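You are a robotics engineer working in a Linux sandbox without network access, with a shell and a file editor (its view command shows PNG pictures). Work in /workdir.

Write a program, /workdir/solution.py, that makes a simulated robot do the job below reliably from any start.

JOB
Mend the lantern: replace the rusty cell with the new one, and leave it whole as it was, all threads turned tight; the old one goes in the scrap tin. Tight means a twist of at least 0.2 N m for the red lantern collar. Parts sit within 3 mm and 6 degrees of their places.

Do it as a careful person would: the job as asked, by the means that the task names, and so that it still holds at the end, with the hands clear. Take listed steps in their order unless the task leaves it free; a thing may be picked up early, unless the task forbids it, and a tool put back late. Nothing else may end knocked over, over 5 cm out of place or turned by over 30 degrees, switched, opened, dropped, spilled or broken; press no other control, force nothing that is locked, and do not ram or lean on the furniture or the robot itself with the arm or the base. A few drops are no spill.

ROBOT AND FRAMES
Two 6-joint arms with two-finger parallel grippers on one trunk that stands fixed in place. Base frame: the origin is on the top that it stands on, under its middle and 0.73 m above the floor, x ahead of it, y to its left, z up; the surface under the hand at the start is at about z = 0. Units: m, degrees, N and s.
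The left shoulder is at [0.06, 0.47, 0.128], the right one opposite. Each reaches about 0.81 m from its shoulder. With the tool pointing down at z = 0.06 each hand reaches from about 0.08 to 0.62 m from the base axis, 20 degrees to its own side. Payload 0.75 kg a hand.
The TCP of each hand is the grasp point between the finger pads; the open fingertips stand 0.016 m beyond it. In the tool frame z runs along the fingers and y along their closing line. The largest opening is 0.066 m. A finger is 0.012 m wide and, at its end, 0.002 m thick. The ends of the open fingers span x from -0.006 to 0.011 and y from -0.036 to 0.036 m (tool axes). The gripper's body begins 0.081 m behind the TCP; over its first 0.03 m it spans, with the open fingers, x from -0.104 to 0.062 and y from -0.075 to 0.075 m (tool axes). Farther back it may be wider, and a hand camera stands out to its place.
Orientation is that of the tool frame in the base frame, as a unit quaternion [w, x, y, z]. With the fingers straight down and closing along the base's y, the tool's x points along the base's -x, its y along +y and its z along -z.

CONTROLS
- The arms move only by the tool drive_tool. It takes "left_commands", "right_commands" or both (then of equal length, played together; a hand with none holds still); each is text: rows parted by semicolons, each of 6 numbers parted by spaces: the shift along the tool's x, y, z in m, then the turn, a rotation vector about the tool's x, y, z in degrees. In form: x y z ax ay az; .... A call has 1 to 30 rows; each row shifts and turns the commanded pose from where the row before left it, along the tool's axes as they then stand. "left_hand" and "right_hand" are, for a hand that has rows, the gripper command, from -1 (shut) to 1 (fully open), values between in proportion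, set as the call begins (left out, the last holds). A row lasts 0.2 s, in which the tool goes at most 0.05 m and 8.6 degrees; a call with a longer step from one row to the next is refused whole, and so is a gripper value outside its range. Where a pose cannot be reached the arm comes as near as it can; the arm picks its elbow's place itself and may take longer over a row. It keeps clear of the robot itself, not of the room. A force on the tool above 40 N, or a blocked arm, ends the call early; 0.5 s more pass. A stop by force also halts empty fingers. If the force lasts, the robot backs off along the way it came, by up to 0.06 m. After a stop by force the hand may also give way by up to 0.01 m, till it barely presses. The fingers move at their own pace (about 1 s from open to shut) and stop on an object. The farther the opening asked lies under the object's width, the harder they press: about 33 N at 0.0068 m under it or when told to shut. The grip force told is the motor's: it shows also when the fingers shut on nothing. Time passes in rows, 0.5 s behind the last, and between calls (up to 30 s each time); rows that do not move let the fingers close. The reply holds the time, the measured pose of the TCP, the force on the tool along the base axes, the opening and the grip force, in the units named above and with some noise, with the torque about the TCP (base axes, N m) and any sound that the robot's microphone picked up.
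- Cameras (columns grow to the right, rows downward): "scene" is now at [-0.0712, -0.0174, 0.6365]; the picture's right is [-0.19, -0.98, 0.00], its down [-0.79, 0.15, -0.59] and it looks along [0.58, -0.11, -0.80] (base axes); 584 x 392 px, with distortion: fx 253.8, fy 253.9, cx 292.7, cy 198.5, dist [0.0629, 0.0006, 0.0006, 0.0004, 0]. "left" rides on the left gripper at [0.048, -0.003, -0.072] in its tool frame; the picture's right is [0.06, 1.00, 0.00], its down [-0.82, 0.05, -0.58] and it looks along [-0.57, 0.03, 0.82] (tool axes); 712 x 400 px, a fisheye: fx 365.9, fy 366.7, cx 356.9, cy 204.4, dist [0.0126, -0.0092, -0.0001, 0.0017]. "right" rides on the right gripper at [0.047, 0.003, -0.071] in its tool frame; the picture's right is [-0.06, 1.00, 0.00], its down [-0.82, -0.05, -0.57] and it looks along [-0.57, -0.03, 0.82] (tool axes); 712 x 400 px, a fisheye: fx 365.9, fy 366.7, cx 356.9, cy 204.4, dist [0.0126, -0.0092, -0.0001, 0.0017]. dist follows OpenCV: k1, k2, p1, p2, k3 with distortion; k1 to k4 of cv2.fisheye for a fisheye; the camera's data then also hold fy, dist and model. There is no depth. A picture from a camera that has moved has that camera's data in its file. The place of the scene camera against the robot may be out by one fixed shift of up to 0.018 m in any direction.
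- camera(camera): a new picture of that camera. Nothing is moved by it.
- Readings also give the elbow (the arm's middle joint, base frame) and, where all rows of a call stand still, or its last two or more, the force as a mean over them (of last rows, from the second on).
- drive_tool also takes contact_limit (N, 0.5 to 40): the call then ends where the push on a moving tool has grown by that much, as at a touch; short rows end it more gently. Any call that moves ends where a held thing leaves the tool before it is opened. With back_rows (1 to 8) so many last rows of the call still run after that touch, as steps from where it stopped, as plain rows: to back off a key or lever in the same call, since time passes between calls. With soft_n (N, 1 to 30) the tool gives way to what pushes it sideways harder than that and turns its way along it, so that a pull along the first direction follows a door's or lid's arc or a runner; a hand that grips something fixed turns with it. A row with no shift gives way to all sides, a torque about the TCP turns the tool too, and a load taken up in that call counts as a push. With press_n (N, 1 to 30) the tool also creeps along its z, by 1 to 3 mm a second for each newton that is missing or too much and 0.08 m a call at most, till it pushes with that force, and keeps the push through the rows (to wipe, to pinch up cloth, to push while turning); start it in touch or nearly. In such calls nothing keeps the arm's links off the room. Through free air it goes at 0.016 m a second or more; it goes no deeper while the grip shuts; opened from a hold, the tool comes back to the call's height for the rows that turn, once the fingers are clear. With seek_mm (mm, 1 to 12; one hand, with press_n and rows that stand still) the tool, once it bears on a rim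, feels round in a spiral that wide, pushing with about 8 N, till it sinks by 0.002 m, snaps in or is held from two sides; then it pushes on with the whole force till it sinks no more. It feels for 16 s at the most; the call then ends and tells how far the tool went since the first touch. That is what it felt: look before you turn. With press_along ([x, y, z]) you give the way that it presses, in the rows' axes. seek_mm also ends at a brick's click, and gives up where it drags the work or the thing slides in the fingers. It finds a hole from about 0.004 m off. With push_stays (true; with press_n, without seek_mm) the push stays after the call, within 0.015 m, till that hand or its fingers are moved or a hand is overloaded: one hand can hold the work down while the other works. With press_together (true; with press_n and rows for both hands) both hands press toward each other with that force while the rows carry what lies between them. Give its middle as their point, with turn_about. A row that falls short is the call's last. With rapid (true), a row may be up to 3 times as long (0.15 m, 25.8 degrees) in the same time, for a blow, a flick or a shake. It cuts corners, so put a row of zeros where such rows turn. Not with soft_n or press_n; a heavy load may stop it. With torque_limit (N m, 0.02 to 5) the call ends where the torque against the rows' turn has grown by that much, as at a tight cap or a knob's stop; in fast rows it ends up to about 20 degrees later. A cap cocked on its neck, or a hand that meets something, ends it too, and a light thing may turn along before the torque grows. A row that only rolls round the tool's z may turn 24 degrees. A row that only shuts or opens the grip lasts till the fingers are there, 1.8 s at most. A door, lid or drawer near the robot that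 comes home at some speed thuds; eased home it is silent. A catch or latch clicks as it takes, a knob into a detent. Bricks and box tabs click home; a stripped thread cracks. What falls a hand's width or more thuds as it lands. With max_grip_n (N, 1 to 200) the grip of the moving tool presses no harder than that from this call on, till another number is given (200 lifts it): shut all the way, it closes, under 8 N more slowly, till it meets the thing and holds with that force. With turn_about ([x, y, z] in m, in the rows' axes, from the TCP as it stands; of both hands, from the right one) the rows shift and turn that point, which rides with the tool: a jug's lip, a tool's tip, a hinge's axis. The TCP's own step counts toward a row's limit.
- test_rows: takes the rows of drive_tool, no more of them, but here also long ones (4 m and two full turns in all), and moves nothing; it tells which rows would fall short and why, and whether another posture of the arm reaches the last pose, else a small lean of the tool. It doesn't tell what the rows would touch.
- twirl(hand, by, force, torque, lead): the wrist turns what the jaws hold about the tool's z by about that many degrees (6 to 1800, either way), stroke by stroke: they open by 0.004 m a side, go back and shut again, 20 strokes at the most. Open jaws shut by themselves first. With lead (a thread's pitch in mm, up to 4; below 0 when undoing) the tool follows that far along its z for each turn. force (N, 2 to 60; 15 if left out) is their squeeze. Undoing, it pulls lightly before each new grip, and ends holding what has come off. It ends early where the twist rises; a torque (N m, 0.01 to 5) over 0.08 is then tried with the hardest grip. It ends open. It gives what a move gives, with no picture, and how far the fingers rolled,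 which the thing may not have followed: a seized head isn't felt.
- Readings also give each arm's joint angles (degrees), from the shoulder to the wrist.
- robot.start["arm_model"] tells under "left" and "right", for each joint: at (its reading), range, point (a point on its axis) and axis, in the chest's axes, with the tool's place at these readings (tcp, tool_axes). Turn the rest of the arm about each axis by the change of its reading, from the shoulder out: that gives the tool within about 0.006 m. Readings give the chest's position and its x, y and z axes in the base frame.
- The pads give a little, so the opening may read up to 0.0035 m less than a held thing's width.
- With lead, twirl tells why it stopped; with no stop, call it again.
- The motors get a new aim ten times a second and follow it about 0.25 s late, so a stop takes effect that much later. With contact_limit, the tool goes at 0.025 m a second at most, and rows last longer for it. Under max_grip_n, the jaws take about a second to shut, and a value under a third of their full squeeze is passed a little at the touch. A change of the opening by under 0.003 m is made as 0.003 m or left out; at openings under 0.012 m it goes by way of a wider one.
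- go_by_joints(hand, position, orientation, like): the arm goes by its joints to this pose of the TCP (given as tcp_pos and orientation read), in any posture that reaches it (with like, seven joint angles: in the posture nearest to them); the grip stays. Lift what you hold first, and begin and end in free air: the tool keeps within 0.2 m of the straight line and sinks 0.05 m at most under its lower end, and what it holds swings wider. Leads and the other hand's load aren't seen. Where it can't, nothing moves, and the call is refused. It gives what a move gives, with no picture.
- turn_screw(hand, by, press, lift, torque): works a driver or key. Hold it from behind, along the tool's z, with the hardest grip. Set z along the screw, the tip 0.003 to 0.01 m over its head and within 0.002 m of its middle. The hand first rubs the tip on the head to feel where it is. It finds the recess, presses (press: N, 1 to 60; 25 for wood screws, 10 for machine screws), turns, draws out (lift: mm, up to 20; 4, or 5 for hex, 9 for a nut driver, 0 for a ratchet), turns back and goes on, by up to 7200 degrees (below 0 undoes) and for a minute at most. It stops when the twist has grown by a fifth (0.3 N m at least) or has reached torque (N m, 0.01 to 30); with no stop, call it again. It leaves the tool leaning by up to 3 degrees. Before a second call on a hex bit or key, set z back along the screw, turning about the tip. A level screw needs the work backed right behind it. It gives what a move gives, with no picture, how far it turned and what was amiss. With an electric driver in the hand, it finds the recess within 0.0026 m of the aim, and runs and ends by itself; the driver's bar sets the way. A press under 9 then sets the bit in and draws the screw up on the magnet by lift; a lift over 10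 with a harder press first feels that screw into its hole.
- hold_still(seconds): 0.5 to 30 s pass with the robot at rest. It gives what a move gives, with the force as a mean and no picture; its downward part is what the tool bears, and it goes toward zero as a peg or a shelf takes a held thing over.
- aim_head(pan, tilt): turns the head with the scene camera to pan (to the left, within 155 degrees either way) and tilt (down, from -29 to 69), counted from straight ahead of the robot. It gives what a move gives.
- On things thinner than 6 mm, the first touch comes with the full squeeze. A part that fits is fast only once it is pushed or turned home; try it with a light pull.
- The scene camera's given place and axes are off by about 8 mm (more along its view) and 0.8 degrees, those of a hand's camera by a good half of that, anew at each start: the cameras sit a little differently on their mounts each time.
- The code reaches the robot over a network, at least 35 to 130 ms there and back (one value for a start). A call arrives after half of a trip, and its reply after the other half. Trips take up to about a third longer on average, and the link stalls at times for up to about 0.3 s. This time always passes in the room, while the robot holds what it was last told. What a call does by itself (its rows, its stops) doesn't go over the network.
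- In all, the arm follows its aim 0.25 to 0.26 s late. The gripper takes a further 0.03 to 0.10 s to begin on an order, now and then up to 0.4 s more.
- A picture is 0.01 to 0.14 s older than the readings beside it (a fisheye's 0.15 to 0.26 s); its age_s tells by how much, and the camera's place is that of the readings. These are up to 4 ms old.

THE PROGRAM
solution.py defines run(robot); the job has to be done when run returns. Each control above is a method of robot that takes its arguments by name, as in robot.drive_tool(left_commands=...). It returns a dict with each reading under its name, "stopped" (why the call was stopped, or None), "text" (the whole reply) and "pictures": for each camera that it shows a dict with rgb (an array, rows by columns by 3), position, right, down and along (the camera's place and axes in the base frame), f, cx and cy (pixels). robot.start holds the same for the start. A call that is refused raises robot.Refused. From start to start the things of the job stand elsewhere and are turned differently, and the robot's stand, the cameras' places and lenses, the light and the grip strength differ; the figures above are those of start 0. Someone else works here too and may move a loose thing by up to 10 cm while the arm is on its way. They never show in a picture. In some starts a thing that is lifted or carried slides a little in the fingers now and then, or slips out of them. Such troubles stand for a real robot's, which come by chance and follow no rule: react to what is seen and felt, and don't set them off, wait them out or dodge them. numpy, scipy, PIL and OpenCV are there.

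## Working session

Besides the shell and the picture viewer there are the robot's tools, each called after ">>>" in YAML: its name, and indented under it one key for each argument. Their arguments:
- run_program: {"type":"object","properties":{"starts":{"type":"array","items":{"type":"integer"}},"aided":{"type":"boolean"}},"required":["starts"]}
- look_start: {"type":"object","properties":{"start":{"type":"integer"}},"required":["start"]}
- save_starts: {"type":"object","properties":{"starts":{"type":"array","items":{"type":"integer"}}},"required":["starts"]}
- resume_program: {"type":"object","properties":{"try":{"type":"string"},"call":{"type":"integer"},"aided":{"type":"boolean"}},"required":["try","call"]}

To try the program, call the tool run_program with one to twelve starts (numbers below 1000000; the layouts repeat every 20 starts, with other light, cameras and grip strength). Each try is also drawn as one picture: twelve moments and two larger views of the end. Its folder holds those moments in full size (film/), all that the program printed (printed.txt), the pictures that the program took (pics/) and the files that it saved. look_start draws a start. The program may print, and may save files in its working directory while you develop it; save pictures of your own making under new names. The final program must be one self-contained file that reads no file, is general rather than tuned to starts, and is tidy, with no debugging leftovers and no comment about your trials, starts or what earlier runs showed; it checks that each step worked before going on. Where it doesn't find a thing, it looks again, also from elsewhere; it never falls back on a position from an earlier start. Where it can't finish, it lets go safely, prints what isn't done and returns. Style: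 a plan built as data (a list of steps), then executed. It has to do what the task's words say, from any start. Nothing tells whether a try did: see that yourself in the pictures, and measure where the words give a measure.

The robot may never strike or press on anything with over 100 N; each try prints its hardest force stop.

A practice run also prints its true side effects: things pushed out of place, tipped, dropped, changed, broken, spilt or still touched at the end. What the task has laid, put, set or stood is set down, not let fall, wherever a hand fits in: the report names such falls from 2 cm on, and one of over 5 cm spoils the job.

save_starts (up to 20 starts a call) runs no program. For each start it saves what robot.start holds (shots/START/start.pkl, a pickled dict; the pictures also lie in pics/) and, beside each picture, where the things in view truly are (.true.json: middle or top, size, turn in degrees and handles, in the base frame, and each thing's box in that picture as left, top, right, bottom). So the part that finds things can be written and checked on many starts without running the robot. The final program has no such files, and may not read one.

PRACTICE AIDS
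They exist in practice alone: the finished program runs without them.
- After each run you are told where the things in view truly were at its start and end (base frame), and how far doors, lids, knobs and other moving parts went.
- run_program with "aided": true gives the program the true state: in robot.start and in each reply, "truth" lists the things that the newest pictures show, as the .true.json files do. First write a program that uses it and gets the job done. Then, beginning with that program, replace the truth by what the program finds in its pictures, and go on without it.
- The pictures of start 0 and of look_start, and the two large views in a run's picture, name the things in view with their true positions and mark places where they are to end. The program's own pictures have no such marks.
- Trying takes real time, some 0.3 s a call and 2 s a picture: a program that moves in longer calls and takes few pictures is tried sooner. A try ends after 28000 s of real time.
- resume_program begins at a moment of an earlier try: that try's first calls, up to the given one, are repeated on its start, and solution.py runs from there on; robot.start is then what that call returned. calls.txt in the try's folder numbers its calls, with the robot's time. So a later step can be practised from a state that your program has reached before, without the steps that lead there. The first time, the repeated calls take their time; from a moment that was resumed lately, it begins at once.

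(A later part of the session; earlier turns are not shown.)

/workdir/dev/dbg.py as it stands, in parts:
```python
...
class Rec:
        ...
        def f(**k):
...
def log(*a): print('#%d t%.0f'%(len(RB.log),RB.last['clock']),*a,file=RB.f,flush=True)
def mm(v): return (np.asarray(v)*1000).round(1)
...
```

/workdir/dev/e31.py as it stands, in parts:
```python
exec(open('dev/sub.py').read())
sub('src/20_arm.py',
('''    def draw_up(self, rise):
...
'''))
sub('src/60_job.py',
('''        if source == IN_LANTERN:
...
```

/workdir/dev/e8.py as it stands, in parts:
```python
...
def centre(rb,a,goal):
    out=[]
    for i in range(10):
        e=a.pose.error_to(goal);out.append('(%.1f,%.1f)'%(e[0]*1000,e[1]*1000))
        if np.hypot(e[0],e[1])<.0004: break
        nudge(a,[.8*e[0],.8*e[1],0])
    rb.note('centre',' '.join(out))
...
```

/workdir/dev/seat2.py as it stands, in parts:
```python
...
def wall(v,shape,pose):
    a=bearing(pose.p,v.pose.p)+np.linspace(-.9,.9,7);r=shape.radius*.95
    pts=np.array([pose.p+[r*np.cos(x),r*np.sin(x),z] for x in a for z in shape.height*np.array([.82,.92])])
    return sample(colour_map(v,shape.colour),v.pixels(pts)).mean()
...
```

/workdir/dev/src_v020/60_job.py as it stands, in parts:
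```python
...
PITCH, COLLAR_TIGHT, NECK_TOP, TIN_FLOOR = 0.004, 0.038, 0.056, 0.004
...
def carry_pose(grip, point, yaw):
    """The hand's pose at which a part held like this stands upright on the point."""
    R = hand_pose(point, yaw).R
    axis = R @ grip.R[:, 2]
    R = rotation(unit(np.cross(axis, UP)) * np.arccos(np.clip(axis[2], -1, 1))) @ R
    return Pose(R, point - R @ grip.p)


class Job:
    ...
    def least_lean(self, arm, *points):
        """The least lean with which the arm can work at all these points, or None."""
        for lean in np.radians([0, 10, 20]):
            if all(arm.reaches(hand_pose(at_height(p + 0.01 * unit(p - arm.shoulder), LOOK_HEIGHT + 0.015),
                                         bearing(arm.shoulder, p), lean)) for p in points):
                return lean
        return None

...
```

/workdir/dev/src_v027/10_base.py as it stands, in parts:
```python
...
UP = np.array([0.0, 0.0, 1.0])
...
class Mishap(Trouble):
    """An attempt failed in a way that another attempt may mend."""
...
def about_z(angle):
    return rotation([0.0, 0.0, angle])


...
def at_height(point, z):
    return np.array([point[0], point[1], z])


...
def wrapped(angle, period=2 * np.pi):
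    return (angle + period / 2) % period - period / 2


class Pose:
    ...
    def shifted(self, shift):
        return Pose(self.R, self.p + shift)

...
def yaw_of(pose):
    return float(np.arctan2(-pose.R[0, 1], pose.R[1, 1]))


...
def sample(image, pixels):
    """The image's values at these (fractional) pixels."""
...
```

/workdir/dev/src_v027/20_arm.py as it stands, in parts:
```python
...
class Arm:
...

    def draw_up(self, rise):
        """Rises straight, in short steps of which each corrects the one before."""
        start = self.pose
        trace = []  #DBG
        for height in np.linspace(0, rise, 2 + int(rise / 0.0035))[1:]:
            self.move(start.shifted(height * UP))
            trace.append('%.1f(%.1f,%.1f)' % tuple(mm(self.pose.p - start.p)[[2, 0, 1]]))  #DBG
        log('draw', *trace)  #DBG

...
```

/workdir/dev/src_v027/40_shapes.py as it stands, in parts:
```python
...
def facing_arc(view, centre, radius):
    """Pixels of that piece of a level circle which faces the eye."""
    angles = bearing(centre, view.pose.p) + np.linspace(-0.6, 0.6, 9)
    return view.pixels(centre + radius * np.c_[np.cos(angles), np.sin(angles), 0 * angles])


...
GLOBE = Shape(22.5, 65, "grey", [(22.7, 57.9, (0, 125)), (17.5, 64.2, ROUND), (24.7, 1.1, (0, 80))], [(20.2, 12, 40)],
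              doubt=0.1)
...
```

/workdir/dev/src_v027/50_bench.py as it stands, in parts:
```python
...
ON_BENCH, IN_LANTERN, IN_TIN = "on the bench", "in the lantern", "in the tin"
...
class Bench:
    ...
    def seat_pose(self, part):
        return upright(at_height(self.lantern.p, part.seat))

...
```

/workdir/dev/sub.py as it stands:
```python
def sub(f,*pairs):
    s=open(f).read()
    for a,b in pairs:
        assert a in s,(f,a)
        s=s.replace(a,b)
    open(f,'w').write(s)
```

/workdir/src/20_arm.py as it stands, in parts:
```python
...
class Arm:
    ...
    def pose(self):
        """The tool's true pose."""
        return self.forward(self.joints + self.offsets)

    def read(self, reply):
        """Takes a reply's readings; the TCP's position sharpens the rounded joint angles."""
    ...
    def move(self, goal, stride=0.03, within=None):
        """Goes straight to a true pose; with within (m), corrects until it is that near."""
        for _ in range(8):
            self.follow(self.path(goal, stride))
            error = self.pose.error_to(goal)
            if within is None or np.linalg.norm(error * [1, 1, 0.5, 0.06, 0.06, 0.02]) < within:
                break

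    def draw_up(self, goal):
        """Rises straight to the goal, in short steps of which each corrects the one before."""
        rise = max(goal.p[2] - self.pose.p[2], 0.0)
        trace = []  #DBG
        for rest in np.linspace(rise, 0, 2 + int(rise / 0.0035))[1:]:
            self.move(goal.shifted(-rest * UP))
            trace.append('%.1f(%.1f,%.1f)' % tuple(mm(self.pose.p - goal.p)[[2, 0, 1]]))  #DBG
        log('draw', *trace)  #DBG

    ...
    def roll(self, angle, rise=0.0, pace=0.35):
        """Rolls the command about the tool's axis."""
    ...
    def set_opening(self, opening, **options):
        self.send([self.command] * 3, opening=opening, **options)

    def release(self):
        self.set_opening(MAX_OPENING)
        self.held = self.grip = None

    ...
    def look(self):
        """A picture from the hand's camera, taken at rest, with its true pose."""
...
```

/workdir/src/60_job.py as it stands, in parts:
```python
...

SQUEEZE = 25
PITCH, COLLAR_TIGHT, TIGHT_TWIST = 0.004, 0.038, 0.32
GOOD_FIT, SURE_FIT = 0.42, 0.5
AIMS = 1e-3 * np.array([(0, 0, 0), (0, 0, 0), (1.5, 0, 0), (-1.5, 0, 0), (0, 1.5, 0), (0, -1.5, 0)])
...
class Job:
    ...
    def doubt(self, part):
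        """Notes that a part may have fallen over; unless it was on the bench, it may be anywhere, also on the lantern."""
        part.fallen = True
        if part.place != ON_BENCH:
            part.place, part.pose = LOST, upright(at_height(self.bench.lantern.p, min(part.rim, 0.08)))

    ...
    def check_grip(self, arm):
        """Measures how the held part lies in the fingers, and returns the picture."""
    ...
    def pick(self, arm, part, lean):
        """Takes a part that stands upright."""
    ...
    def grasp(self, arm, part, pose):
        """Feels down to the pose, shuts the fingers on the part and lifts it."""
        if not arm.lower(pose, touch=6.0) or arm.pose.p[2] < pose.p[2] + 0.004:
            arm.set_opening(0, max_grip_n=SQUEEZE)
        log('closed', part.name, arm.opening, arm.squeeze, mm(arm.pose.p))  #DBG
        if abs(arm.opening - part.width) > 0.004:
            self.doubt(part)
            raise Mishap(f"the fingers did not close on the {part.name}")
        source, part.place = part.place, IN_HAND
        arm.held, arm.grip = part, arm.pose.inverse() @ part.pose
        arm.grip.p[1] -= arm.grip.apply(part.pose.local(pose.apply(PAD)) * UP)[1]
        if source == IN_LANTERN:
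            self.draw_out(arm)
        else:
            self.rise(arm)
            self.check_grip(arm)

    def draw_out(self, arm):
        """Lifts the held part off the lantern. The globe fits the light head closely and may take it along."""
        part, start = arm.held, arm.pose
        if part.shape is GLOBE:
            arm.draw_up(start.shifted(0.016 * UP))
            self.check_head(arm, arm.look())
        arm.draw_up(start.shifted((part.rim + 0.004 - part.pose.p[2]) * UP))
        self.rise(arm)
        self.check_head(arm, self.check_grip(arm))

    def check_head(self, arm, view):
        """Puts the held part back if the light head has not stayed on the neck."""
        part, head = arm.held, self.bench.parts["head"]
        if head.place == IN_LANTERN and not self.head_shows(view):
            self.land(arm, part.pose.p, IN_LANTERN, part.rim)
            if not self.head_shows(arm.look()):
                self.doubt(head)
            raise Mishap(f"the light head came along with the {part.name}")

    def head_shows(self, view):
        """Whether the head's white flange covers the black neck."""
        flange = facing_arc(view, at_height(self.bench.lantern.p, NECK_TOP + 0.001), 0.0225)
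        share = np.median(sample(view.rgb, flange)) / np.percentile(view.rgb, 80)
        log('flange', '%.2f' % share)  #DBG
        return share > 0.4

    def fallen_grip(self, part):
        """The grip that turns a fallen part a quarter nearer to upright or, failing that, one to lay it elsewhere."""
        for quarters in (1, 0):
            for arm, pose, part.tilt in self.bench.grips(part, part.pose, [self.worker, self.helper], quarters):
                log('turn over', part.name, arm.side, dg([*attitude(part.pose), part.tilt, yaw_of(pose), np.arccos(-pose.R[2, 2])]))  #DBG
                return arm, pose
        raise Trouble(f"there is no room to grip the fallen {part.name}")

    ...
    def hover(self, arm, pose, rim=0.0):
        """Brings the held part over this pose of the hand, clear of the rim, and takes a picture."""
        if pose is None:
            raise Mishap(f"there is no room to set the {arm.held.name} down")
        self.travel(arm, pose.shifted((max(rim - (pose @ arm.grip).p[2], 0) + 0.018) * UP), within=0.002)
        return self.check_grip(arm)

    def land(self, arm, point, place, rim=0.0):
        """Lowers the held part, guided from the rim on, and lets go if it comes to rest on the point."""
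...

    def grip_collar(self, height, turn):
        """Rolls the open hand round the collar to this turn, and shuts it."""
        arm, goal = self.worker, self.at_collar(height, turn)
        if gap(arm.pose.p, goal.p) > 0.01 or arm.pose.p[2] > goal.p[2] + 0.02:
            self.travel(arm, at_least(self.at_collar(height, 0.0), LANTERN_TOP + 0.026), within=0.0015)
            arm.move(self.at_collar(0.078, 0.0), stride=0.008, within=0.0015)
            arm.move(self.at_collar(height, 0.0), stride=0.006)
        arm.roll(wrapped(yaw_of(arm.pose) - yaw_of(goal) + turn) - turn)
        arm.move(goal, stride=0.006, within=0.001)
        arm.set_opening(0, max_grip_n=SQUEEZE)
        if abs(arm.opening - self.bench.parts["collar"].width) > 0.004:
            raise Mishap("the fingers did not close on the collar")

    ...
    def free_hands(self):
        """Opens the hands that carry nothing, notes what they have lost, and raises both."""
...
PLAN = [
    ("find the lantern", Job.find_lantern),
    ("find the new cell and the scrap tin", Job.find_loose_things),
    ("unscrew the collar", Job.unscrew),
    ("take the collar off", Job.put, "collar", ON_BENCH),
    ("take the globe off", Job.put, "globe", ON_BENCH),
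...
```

```bash
cd /workdir; cat > dev/e32.py <<'E'
exec(open('dev/sub.py').read())
sub('src/20_arm.py',
('''    def draw_up(self, goal):
        """Rises straight to the goal, in short steps of which each corrects the one before."""
        rise = max(goal.p[2] - self.pose.p[2], 0.0)
        trace = []  #DBG
        for rest in np.linspace(rise, 0, 2 + int(rise / 0.0035))[1:]:
            self.move(goal.shifted(-rest * UP))
            trace.append('%.1f(%.1f,%.1f)' % tuple(mm(self.pose.p - goal.p)[[2, 0, 1]]))  #DBG
''','''    def draw_up(self, rise):
        """Rises straight, in short steps of which each corrects the one before."""
        start = self.pose
        trace = []  #DBG
        for height in np.linspace(0, rise, 2 + int(rise / 0.0035))[1:]:
            self.move(start.shifted(height * UP))
            trace.append('%.1f(%.1f,%.1f)' % tuple(mm(self.pose.p - start.p)[[2, 0, 1]]))  #DBG
'''))
s=open('src/60_job.py').read()
a=s.index('    def draw_out(self, arm):');b=s.index('    def fallen_grip(')
s=s[:a]+'''    def draw_out(self, arm):
        """Eases the held part off the lantern; the twist keeps its facets from catching on those of the next."""
        part, head = arm.held, self.bench.parts["head"]
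        arm.roll(-HALF_FACET, rise=0.002, pace=0.1)
        arm.draw_up(part.rim + 0.004 - part.pose.p[2])
        self.rise(arm)
        view = self.check_grip(arm)
        if head.place == IN_LANTERN and not self.head_shows(view, part.pose.p):
            if self.land(arm, part.pose.p, IN_LANTERN, part.rim) and self.head_shows(arm.look(), part.pose.p):
                self.centre_head()
            else:
                self.doubt(head)
            raise Mishap(f"the light head came along with the {part.name}")

    def head_shows(self, view, centre):
        """Whether the head's white flange covers the black neck."""
        flange = facing_arc(view, at_height(centre, NECK_TOP + 0.001), 0.0215)
        share = np.median(sample(view.rgb, flange)) / np.percentile(view.rgb, 80)
        log('flange', '%.2f' % share)  #DBG
        return share > 0.4

    def centre_head(self):
        """Pinches the flanges of head and globe from three sides, which frees the head from the globe's wall."""
        for turn in np.radians([0, 60, -60]):
            self.pinch_round(COLLAR_TIGHT, turn)
            log('pinched', self.worker.opening, mm(self.worker.pose.p))  #DBG
            self.worker.release()

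'''+s[b:]
open('src/60_job.py','w').write(s)
sub('src/60_job.py',
('''    def grip_collar(self, height, turn):
        """Rolls the open hand round the collar to this turn, and shuts it."""''','''    def pinch_round(self, height, turn):
        """Rolls the open hand round the lantern to this turn, at the collar's level, and shuts it."""'''),
('''        arm.set_opening(0, max_grip_n=SQUEEZE)
        if abs(arm.opening - self.bench.parts["collar"].width) > 0.004:''','''        arm.set_opening(0, max_grip_n=SQUEEZE)

    def grip_collar(self, height, turn):
        self.pinch_round(height, turn)
        if abs(self.worker.opening - self.bench.parts["collar"].width) > 0.004:'''),
("SQUEEZE = 25\n","SQUEEZE, HALF_FACET = 25, np.pi / 16\n"))
E
python dev/e32.py
cat > dev/cycle.py <<'E'

def tru(job):
    job.worker.look();T=RB.log[-1][2]['truth'];T=T['things'] if isinstance(T,dict) else T
    g={t['name']:t for t in T if 'centre' in t}
    h,b=g.get('white light head'),g.get('clear lantern globe')
    return round(h['centre'][2]*1000-85),wrapped(b['yaw']-h['yaw'],22.5),h['tilt'],h['yaw']
def cycle(job):
    arm,globe,head=job.worker,job.bench.parts['globe'],job.bench.parts['head']
    lean=least_lean(arm,globe.pose.p)
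    for i in range(CYCLES):
        for k in range(4):
            try: job.pick(arm,globe,lean);break
            except Mishap as m:
                log('EXP',i,k,m,tru(job));job.free_hands()
                if head.place!=IN_LANTERN or arm.held: return
        else: return
        log('EXP',i,k,'clean',tru(job))
        job.hover(arm,carry_pose(arm.grip,job.bench.seat_pose(arm.held).p,yaw_of(arm.pose)),arm.held.rim)
        for _ in range(3):
            s=tru(job)
            if abs(s[1])<.6: break
            arm.roll(np.radians(s[1]))
        for aim in AIMS:
            if job.land(arm,arm.held.pose.p+aim,IN_LANTERN,arm.held.rim): break
            job.hover(arm,carry_pose(arm.grip,job.bench.seat_pose(arm.held).p,yaw_of(arm.pose)),arm.held.rim)
CYCLES=8
PLAN[4:]=[('cycle',cycle),PLAN[-1]]
E
./mk.sh dev/cycle.py
```

```text
2007 solution.py
```

>>> run_program:
  starts: [93,94,74,98]
  aided: true

```text
start 93: the program ran to its end; ended at 872 s after 678 calls; force stops 0; side effects: none; picture: runs/032_start93/film.png
truly, at the start (base frame, m): cell middle [0.392, -0.04, 0.035], turned -100.0 degrees; white light head middle [0.33, 0.11, 0.085], turned -90.0 degrees; silver reflector middle [0.33, 0.11, 0.09], turned -90.0 degrees; clear lantern globe middle [0.33, 0.11, 0.092], turned -90.0 degrees; red lantern collar middle [0.33, 0.11, 0.059], turned -90.0 degrees; scrap tin top [0.275, -0.177, 0.004], turned -119.0 degrees; red lantern foot middle [0.329, 0.11, 0.028], turned -90.0 degrees; scrap tin middle [0.275, -0.177, 0.02], turned -119.0 degrees; leaflet middle [0.606, 0.059, 0.133], turned -72.0 degrees; porcelain fuse cover middle [0.38, -0.41, 0.016], turned -86.0 degrees; red cartridge fuse middle [0.275, -0.418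, 0.011], turned -86.0 degrees
truly, at the end (base frame, m): cell middle [0.392, -0.04, 0.035], turned -100.0 degrees; white light head middle [0.33, 0.11, 0.085], turned -54.0 degrees; silver reflector middle [0.331, 0.11, 0.09], turned -56.0 degrees; clear lantern globe middle [0.33, 0.11, 0.092], turned -54.0 degrees; red lantern collar middle [0.257, 0.264, 0.021], turned 90.0 degrees; scrap tin top [0.275, -0.177, 0.004], turned -119.0 degrees; porcelain fuse cover middle [0.38, -0.41, 0.016], turned -86.0 degrees; porcelain fuse cover middle [0.38, -0.48, 0.016], turned -88.0 degrees; red cartridge fuse middle [0.275, -0.418, 0.011], turned -86.0 degrees; blue cartridge fuse middle [0.275, -0.484, 0.011], turned -87.0 degrees; porcelain fuse cover middle [0.38, -0.55, 0.016], turned -93.0 degrees; yellow cartridge fuse middle [0.275, -0.55, 0.011], turned -95.0 degrees; brown switch dome middle [0.49, -0.385, 0.013], turned -90.0 degrees; porcelain tumbler switch middle [0.49, -0.47, 0.02], turned -90.0 degrees; porcelain tumbler switch middle [0.49, -0.55, 0.02], turned -90.0 degrees; scrap tin middle [0.275, -0.177, 0.02], turned -119.0 degrees
The lantern is mended.

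start 94: the program ran to its end; ended at 867 s after 690 calls; force stops 0; side effects: none; picture: runs/032_start94/film.png
truly, at the start (base frame, m): cell middle [0.326, 0.192, 0.035], turned -70.0 degrees; white light head middle [0.33, 0.11, 0.085], turned -90.0 degrees; silver reflector middle [0.33, 0.11, 0.09], turned -90.0 degrees; clear lantern globe middle [0.33, 0.11, 0.092], turned -90.0 degrees; red lantern collar middle [0.33, 0.11, 0.059], turned -90.0 degrees; scrap tin top [0.329, -0.083, 0.004], turned -109.0 degrees; scrap tin middle [0.329, -0.083, 0.02], turned -109.0 degrees; red lantern foot middle [0.329, 0.11, 0.028], turned -90.0 degrees; leaflet middle [0.665, 0.14, 0.133], turned -91.0 degrees
truly, at the end (base frame, m): cell middle [0.326, 0.192, 0.035], turned -70.0 degrees; white light head middle [0.329, 0.11, 0.085], turned -45.0 degrees; silver reflector middle [0.33, 0.11, 0.09], turned -48.0 degrees; clear lantern globe middle [0.329, 0.11, 0.092], turned -24.0 degrees; red lantern collar middle [0.24, 0.259, 0.021], turned 94.0 degrees; scrap tin top [0.329, -0.083, 0.004], turned -109.0 degrees; porcelain fuse cover middle [0.38, -0.41, 0.016], turned -86.0 degrees; porcelain fuse cover middle [0.38, -0.48, 0.016], turned -88.0 degrees; red cartridge fuse middle [0.275, -0.418, 0.011], turned -86.0 degrees; blue cartridge fuse middle [0.275, -0.484, 0.011], turned -87.0 degrees; porcelain fuse cover middle [0.38, -0.55, 0.016], turned -93.0 degrees; yellow cartridge fuse middle [0.275, -0.55, 0.011], turned -95.0 degrees; brown switch dome middle [0.49, -0.385, 0.013], turned -90.0 degrees; porcelain tumbler switch middle [0.49, -0.47, 0.02], turned -90.0 degrees; porcelain tumbler switch middle [0.49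, -0.55, 0.02], turned -90.0 degrees; red lantern foot middle [0.328, 0.11, 0.028], turned -90.0 degrees
The lantern is mended.

start 74: the program ran to its end; ended at 920 s after 756 calls; force stops 0; side effects: none; picture: runs/032_start74/film.png
truly, at the start (base frame, m): cell middle [0.326, 0.192, 0.035], turned -70.0 degrees; white light head middle [0.33, 0.11, 0.085], turned -90.0 degrees; silver reflector middle [0.33, 0.11, 0.09], turned -90.0 degrees; clear lantern globe middle [0.33, 0.11, 0.092], turned -90.0 degrees; red lantern collar middle [0.33, 0.11, 0.059], turned -90.0 degrees; scrap tin top [0.329, -0.083, 0.004], turned -109.0 degrees; scrap tin middle [0.329, -0.083, 0.02], turned -109.0 degrees; red lantern foot middle [0.329, 0.11, 0.028], turned -90.0 degrees; leaflet middle [0.665, 0.14, 0.133], turned -91.0 degrees; porcelain fuse cover middle [0.38, -0.41, 0.016], turned -86.0 degrees; brown switch dome middle [0.49, -0.385, 0.013], turned -90.0 degrees; red cartridge fuse middle [0.275, -0.418, 0.011], turned -86.0 degrees
truly, at the end (base frame, m): cell middle [0.326, 0.192, 0.035], turned -65.0 degrees; white light head middle [0.267, 0.225, 0.019], turned -62.0 degrees; silver reflector middle [0.274, 0.23, 0.019], turned -54.0 degrees; clear lantern globe middle [0.33, 0.11, 0.089], turned -34.0 degrees; red lantern collar middle [0.235, 0.268, 0.021], turned 81.0 degrees; rusty cell middle [0.33, 0.11, 0.043], turned -87.0 degrees; scrap tin top [0.329, -0.083, 0.004], turned -109.0 degrees; porcelain fuse cover middle [0.38, -0.41, 0.016], turned -86.0 degrees; red cartridge fuse middle [0.275, -0.418, 0.011], turned -86.0 degrees; porcelain fuse cover middle [0.38, -0.48, 0.016], turned -88.0 degrees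; blue cartridge fuse middle [0.275, -0.484, 0.011], turned -87.0 degrees; porcelain fuse cover middle [0.38, -0.55, 0.016], turned -93.0 degrees; yellow cartridge fuse middle [0.275, -0.55, 0.011], turned -95.0 degrees; brown switch dome middle [0.49, -0.385, 0.013], turned -90.0 degrees; porcelain tumbler switch middle [0.49, -0.47, 0.02], turned -90.0 degrees; porcelain tumbler switch middle [0.49, -0.55, 0.02], turned -90.0 degrees
The lantern is mended.

start 98: the program ran to its end; ended at 1072 s after 878 calls; force stops 0; side effects: none; picture: runs/032_start98/film.png
truly, at the start (base frame, m): cell middle [0.153, 0.052, 0.035], turned 136.0 degrees; white light head middle [0.33, 0.06, 0.085], turned -90.0 degrees; silver reflector middle [0.33, 0.06, 0.09], turned -90.0 degrees; clear lantern globe middle [0.33, 0.06, 0.092], turned -90.0 degrees; red lantern collar middle [0.33, 0.06, 0.059], turned -90.0 degrees; scrap tin top [0.426, -0.132, 0.004], turned 70.0 degrees; red lantern foot middle [0.329, 0.06, 0.028], turned -90.0 degrees; scrap tin middle [0.426, -0.132, 0.02], turned 70.0 degrees; leaflet middle [0.64, 0.0, 0.133], turned -89.0 degrees; porcelain fuse cover middle [0.38, -0.46, 0.016], turned -86.0 degrees; brown switch dome middle [0.49, -0.435, 0.013], turned -90.0 degrees
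truly, at the end (base frame, m): cell middle [0.153, 0.052, 0.035], turned 136.0 degrees; white light head middle [0.331, 0.059, 0.085], turned -45.0 degrees; silver reflector middle [0.331, 0.059, 0.09], turned -36.0 degrees; clear lantern globe middle [0.331, 0.059, 0.092], turned -45.0 degrees; red lantern collar middle [0.254, 0.215, 0.021], turned 89.0 degrees; scrap tin top [0.426, -0.132, 0.004], turned 70.0 degrees; porcelain fuse cover middle [0.38, -0.46, 0.016], turned -86.0 degrees; red cartridge fuse middle [0.275, -0.468, 0.011], turned -86.0 degrees; porcelain fuse cover middle [0.38, -0.53, 0.016], turned -88.0 degrees; blue cartridge fuse middle [0.275, -0.534, 0.011], turned -87.0 degrees; porcelain fuse cover middle [0.38, -0.6, 0.016], turned -93.0 degrees; brown switch dome middle [0.49, -0.435, 0.013], turned -90.0 degrees; yellow cartridge fuse middle [0.275, -0.6, 0.011], turned -95.0 degrees; porcelain tumbler switch middle [0.49, -0.52, 0.02], turned -90.0 degrees; porcelain tumbler switch middle [0.49, -0.6, 0.02], turned -90.0 degrees; scrap tin middle [0.426, -0.132, 0.02], turned 70.0 degrees
The lantern is mended.
```

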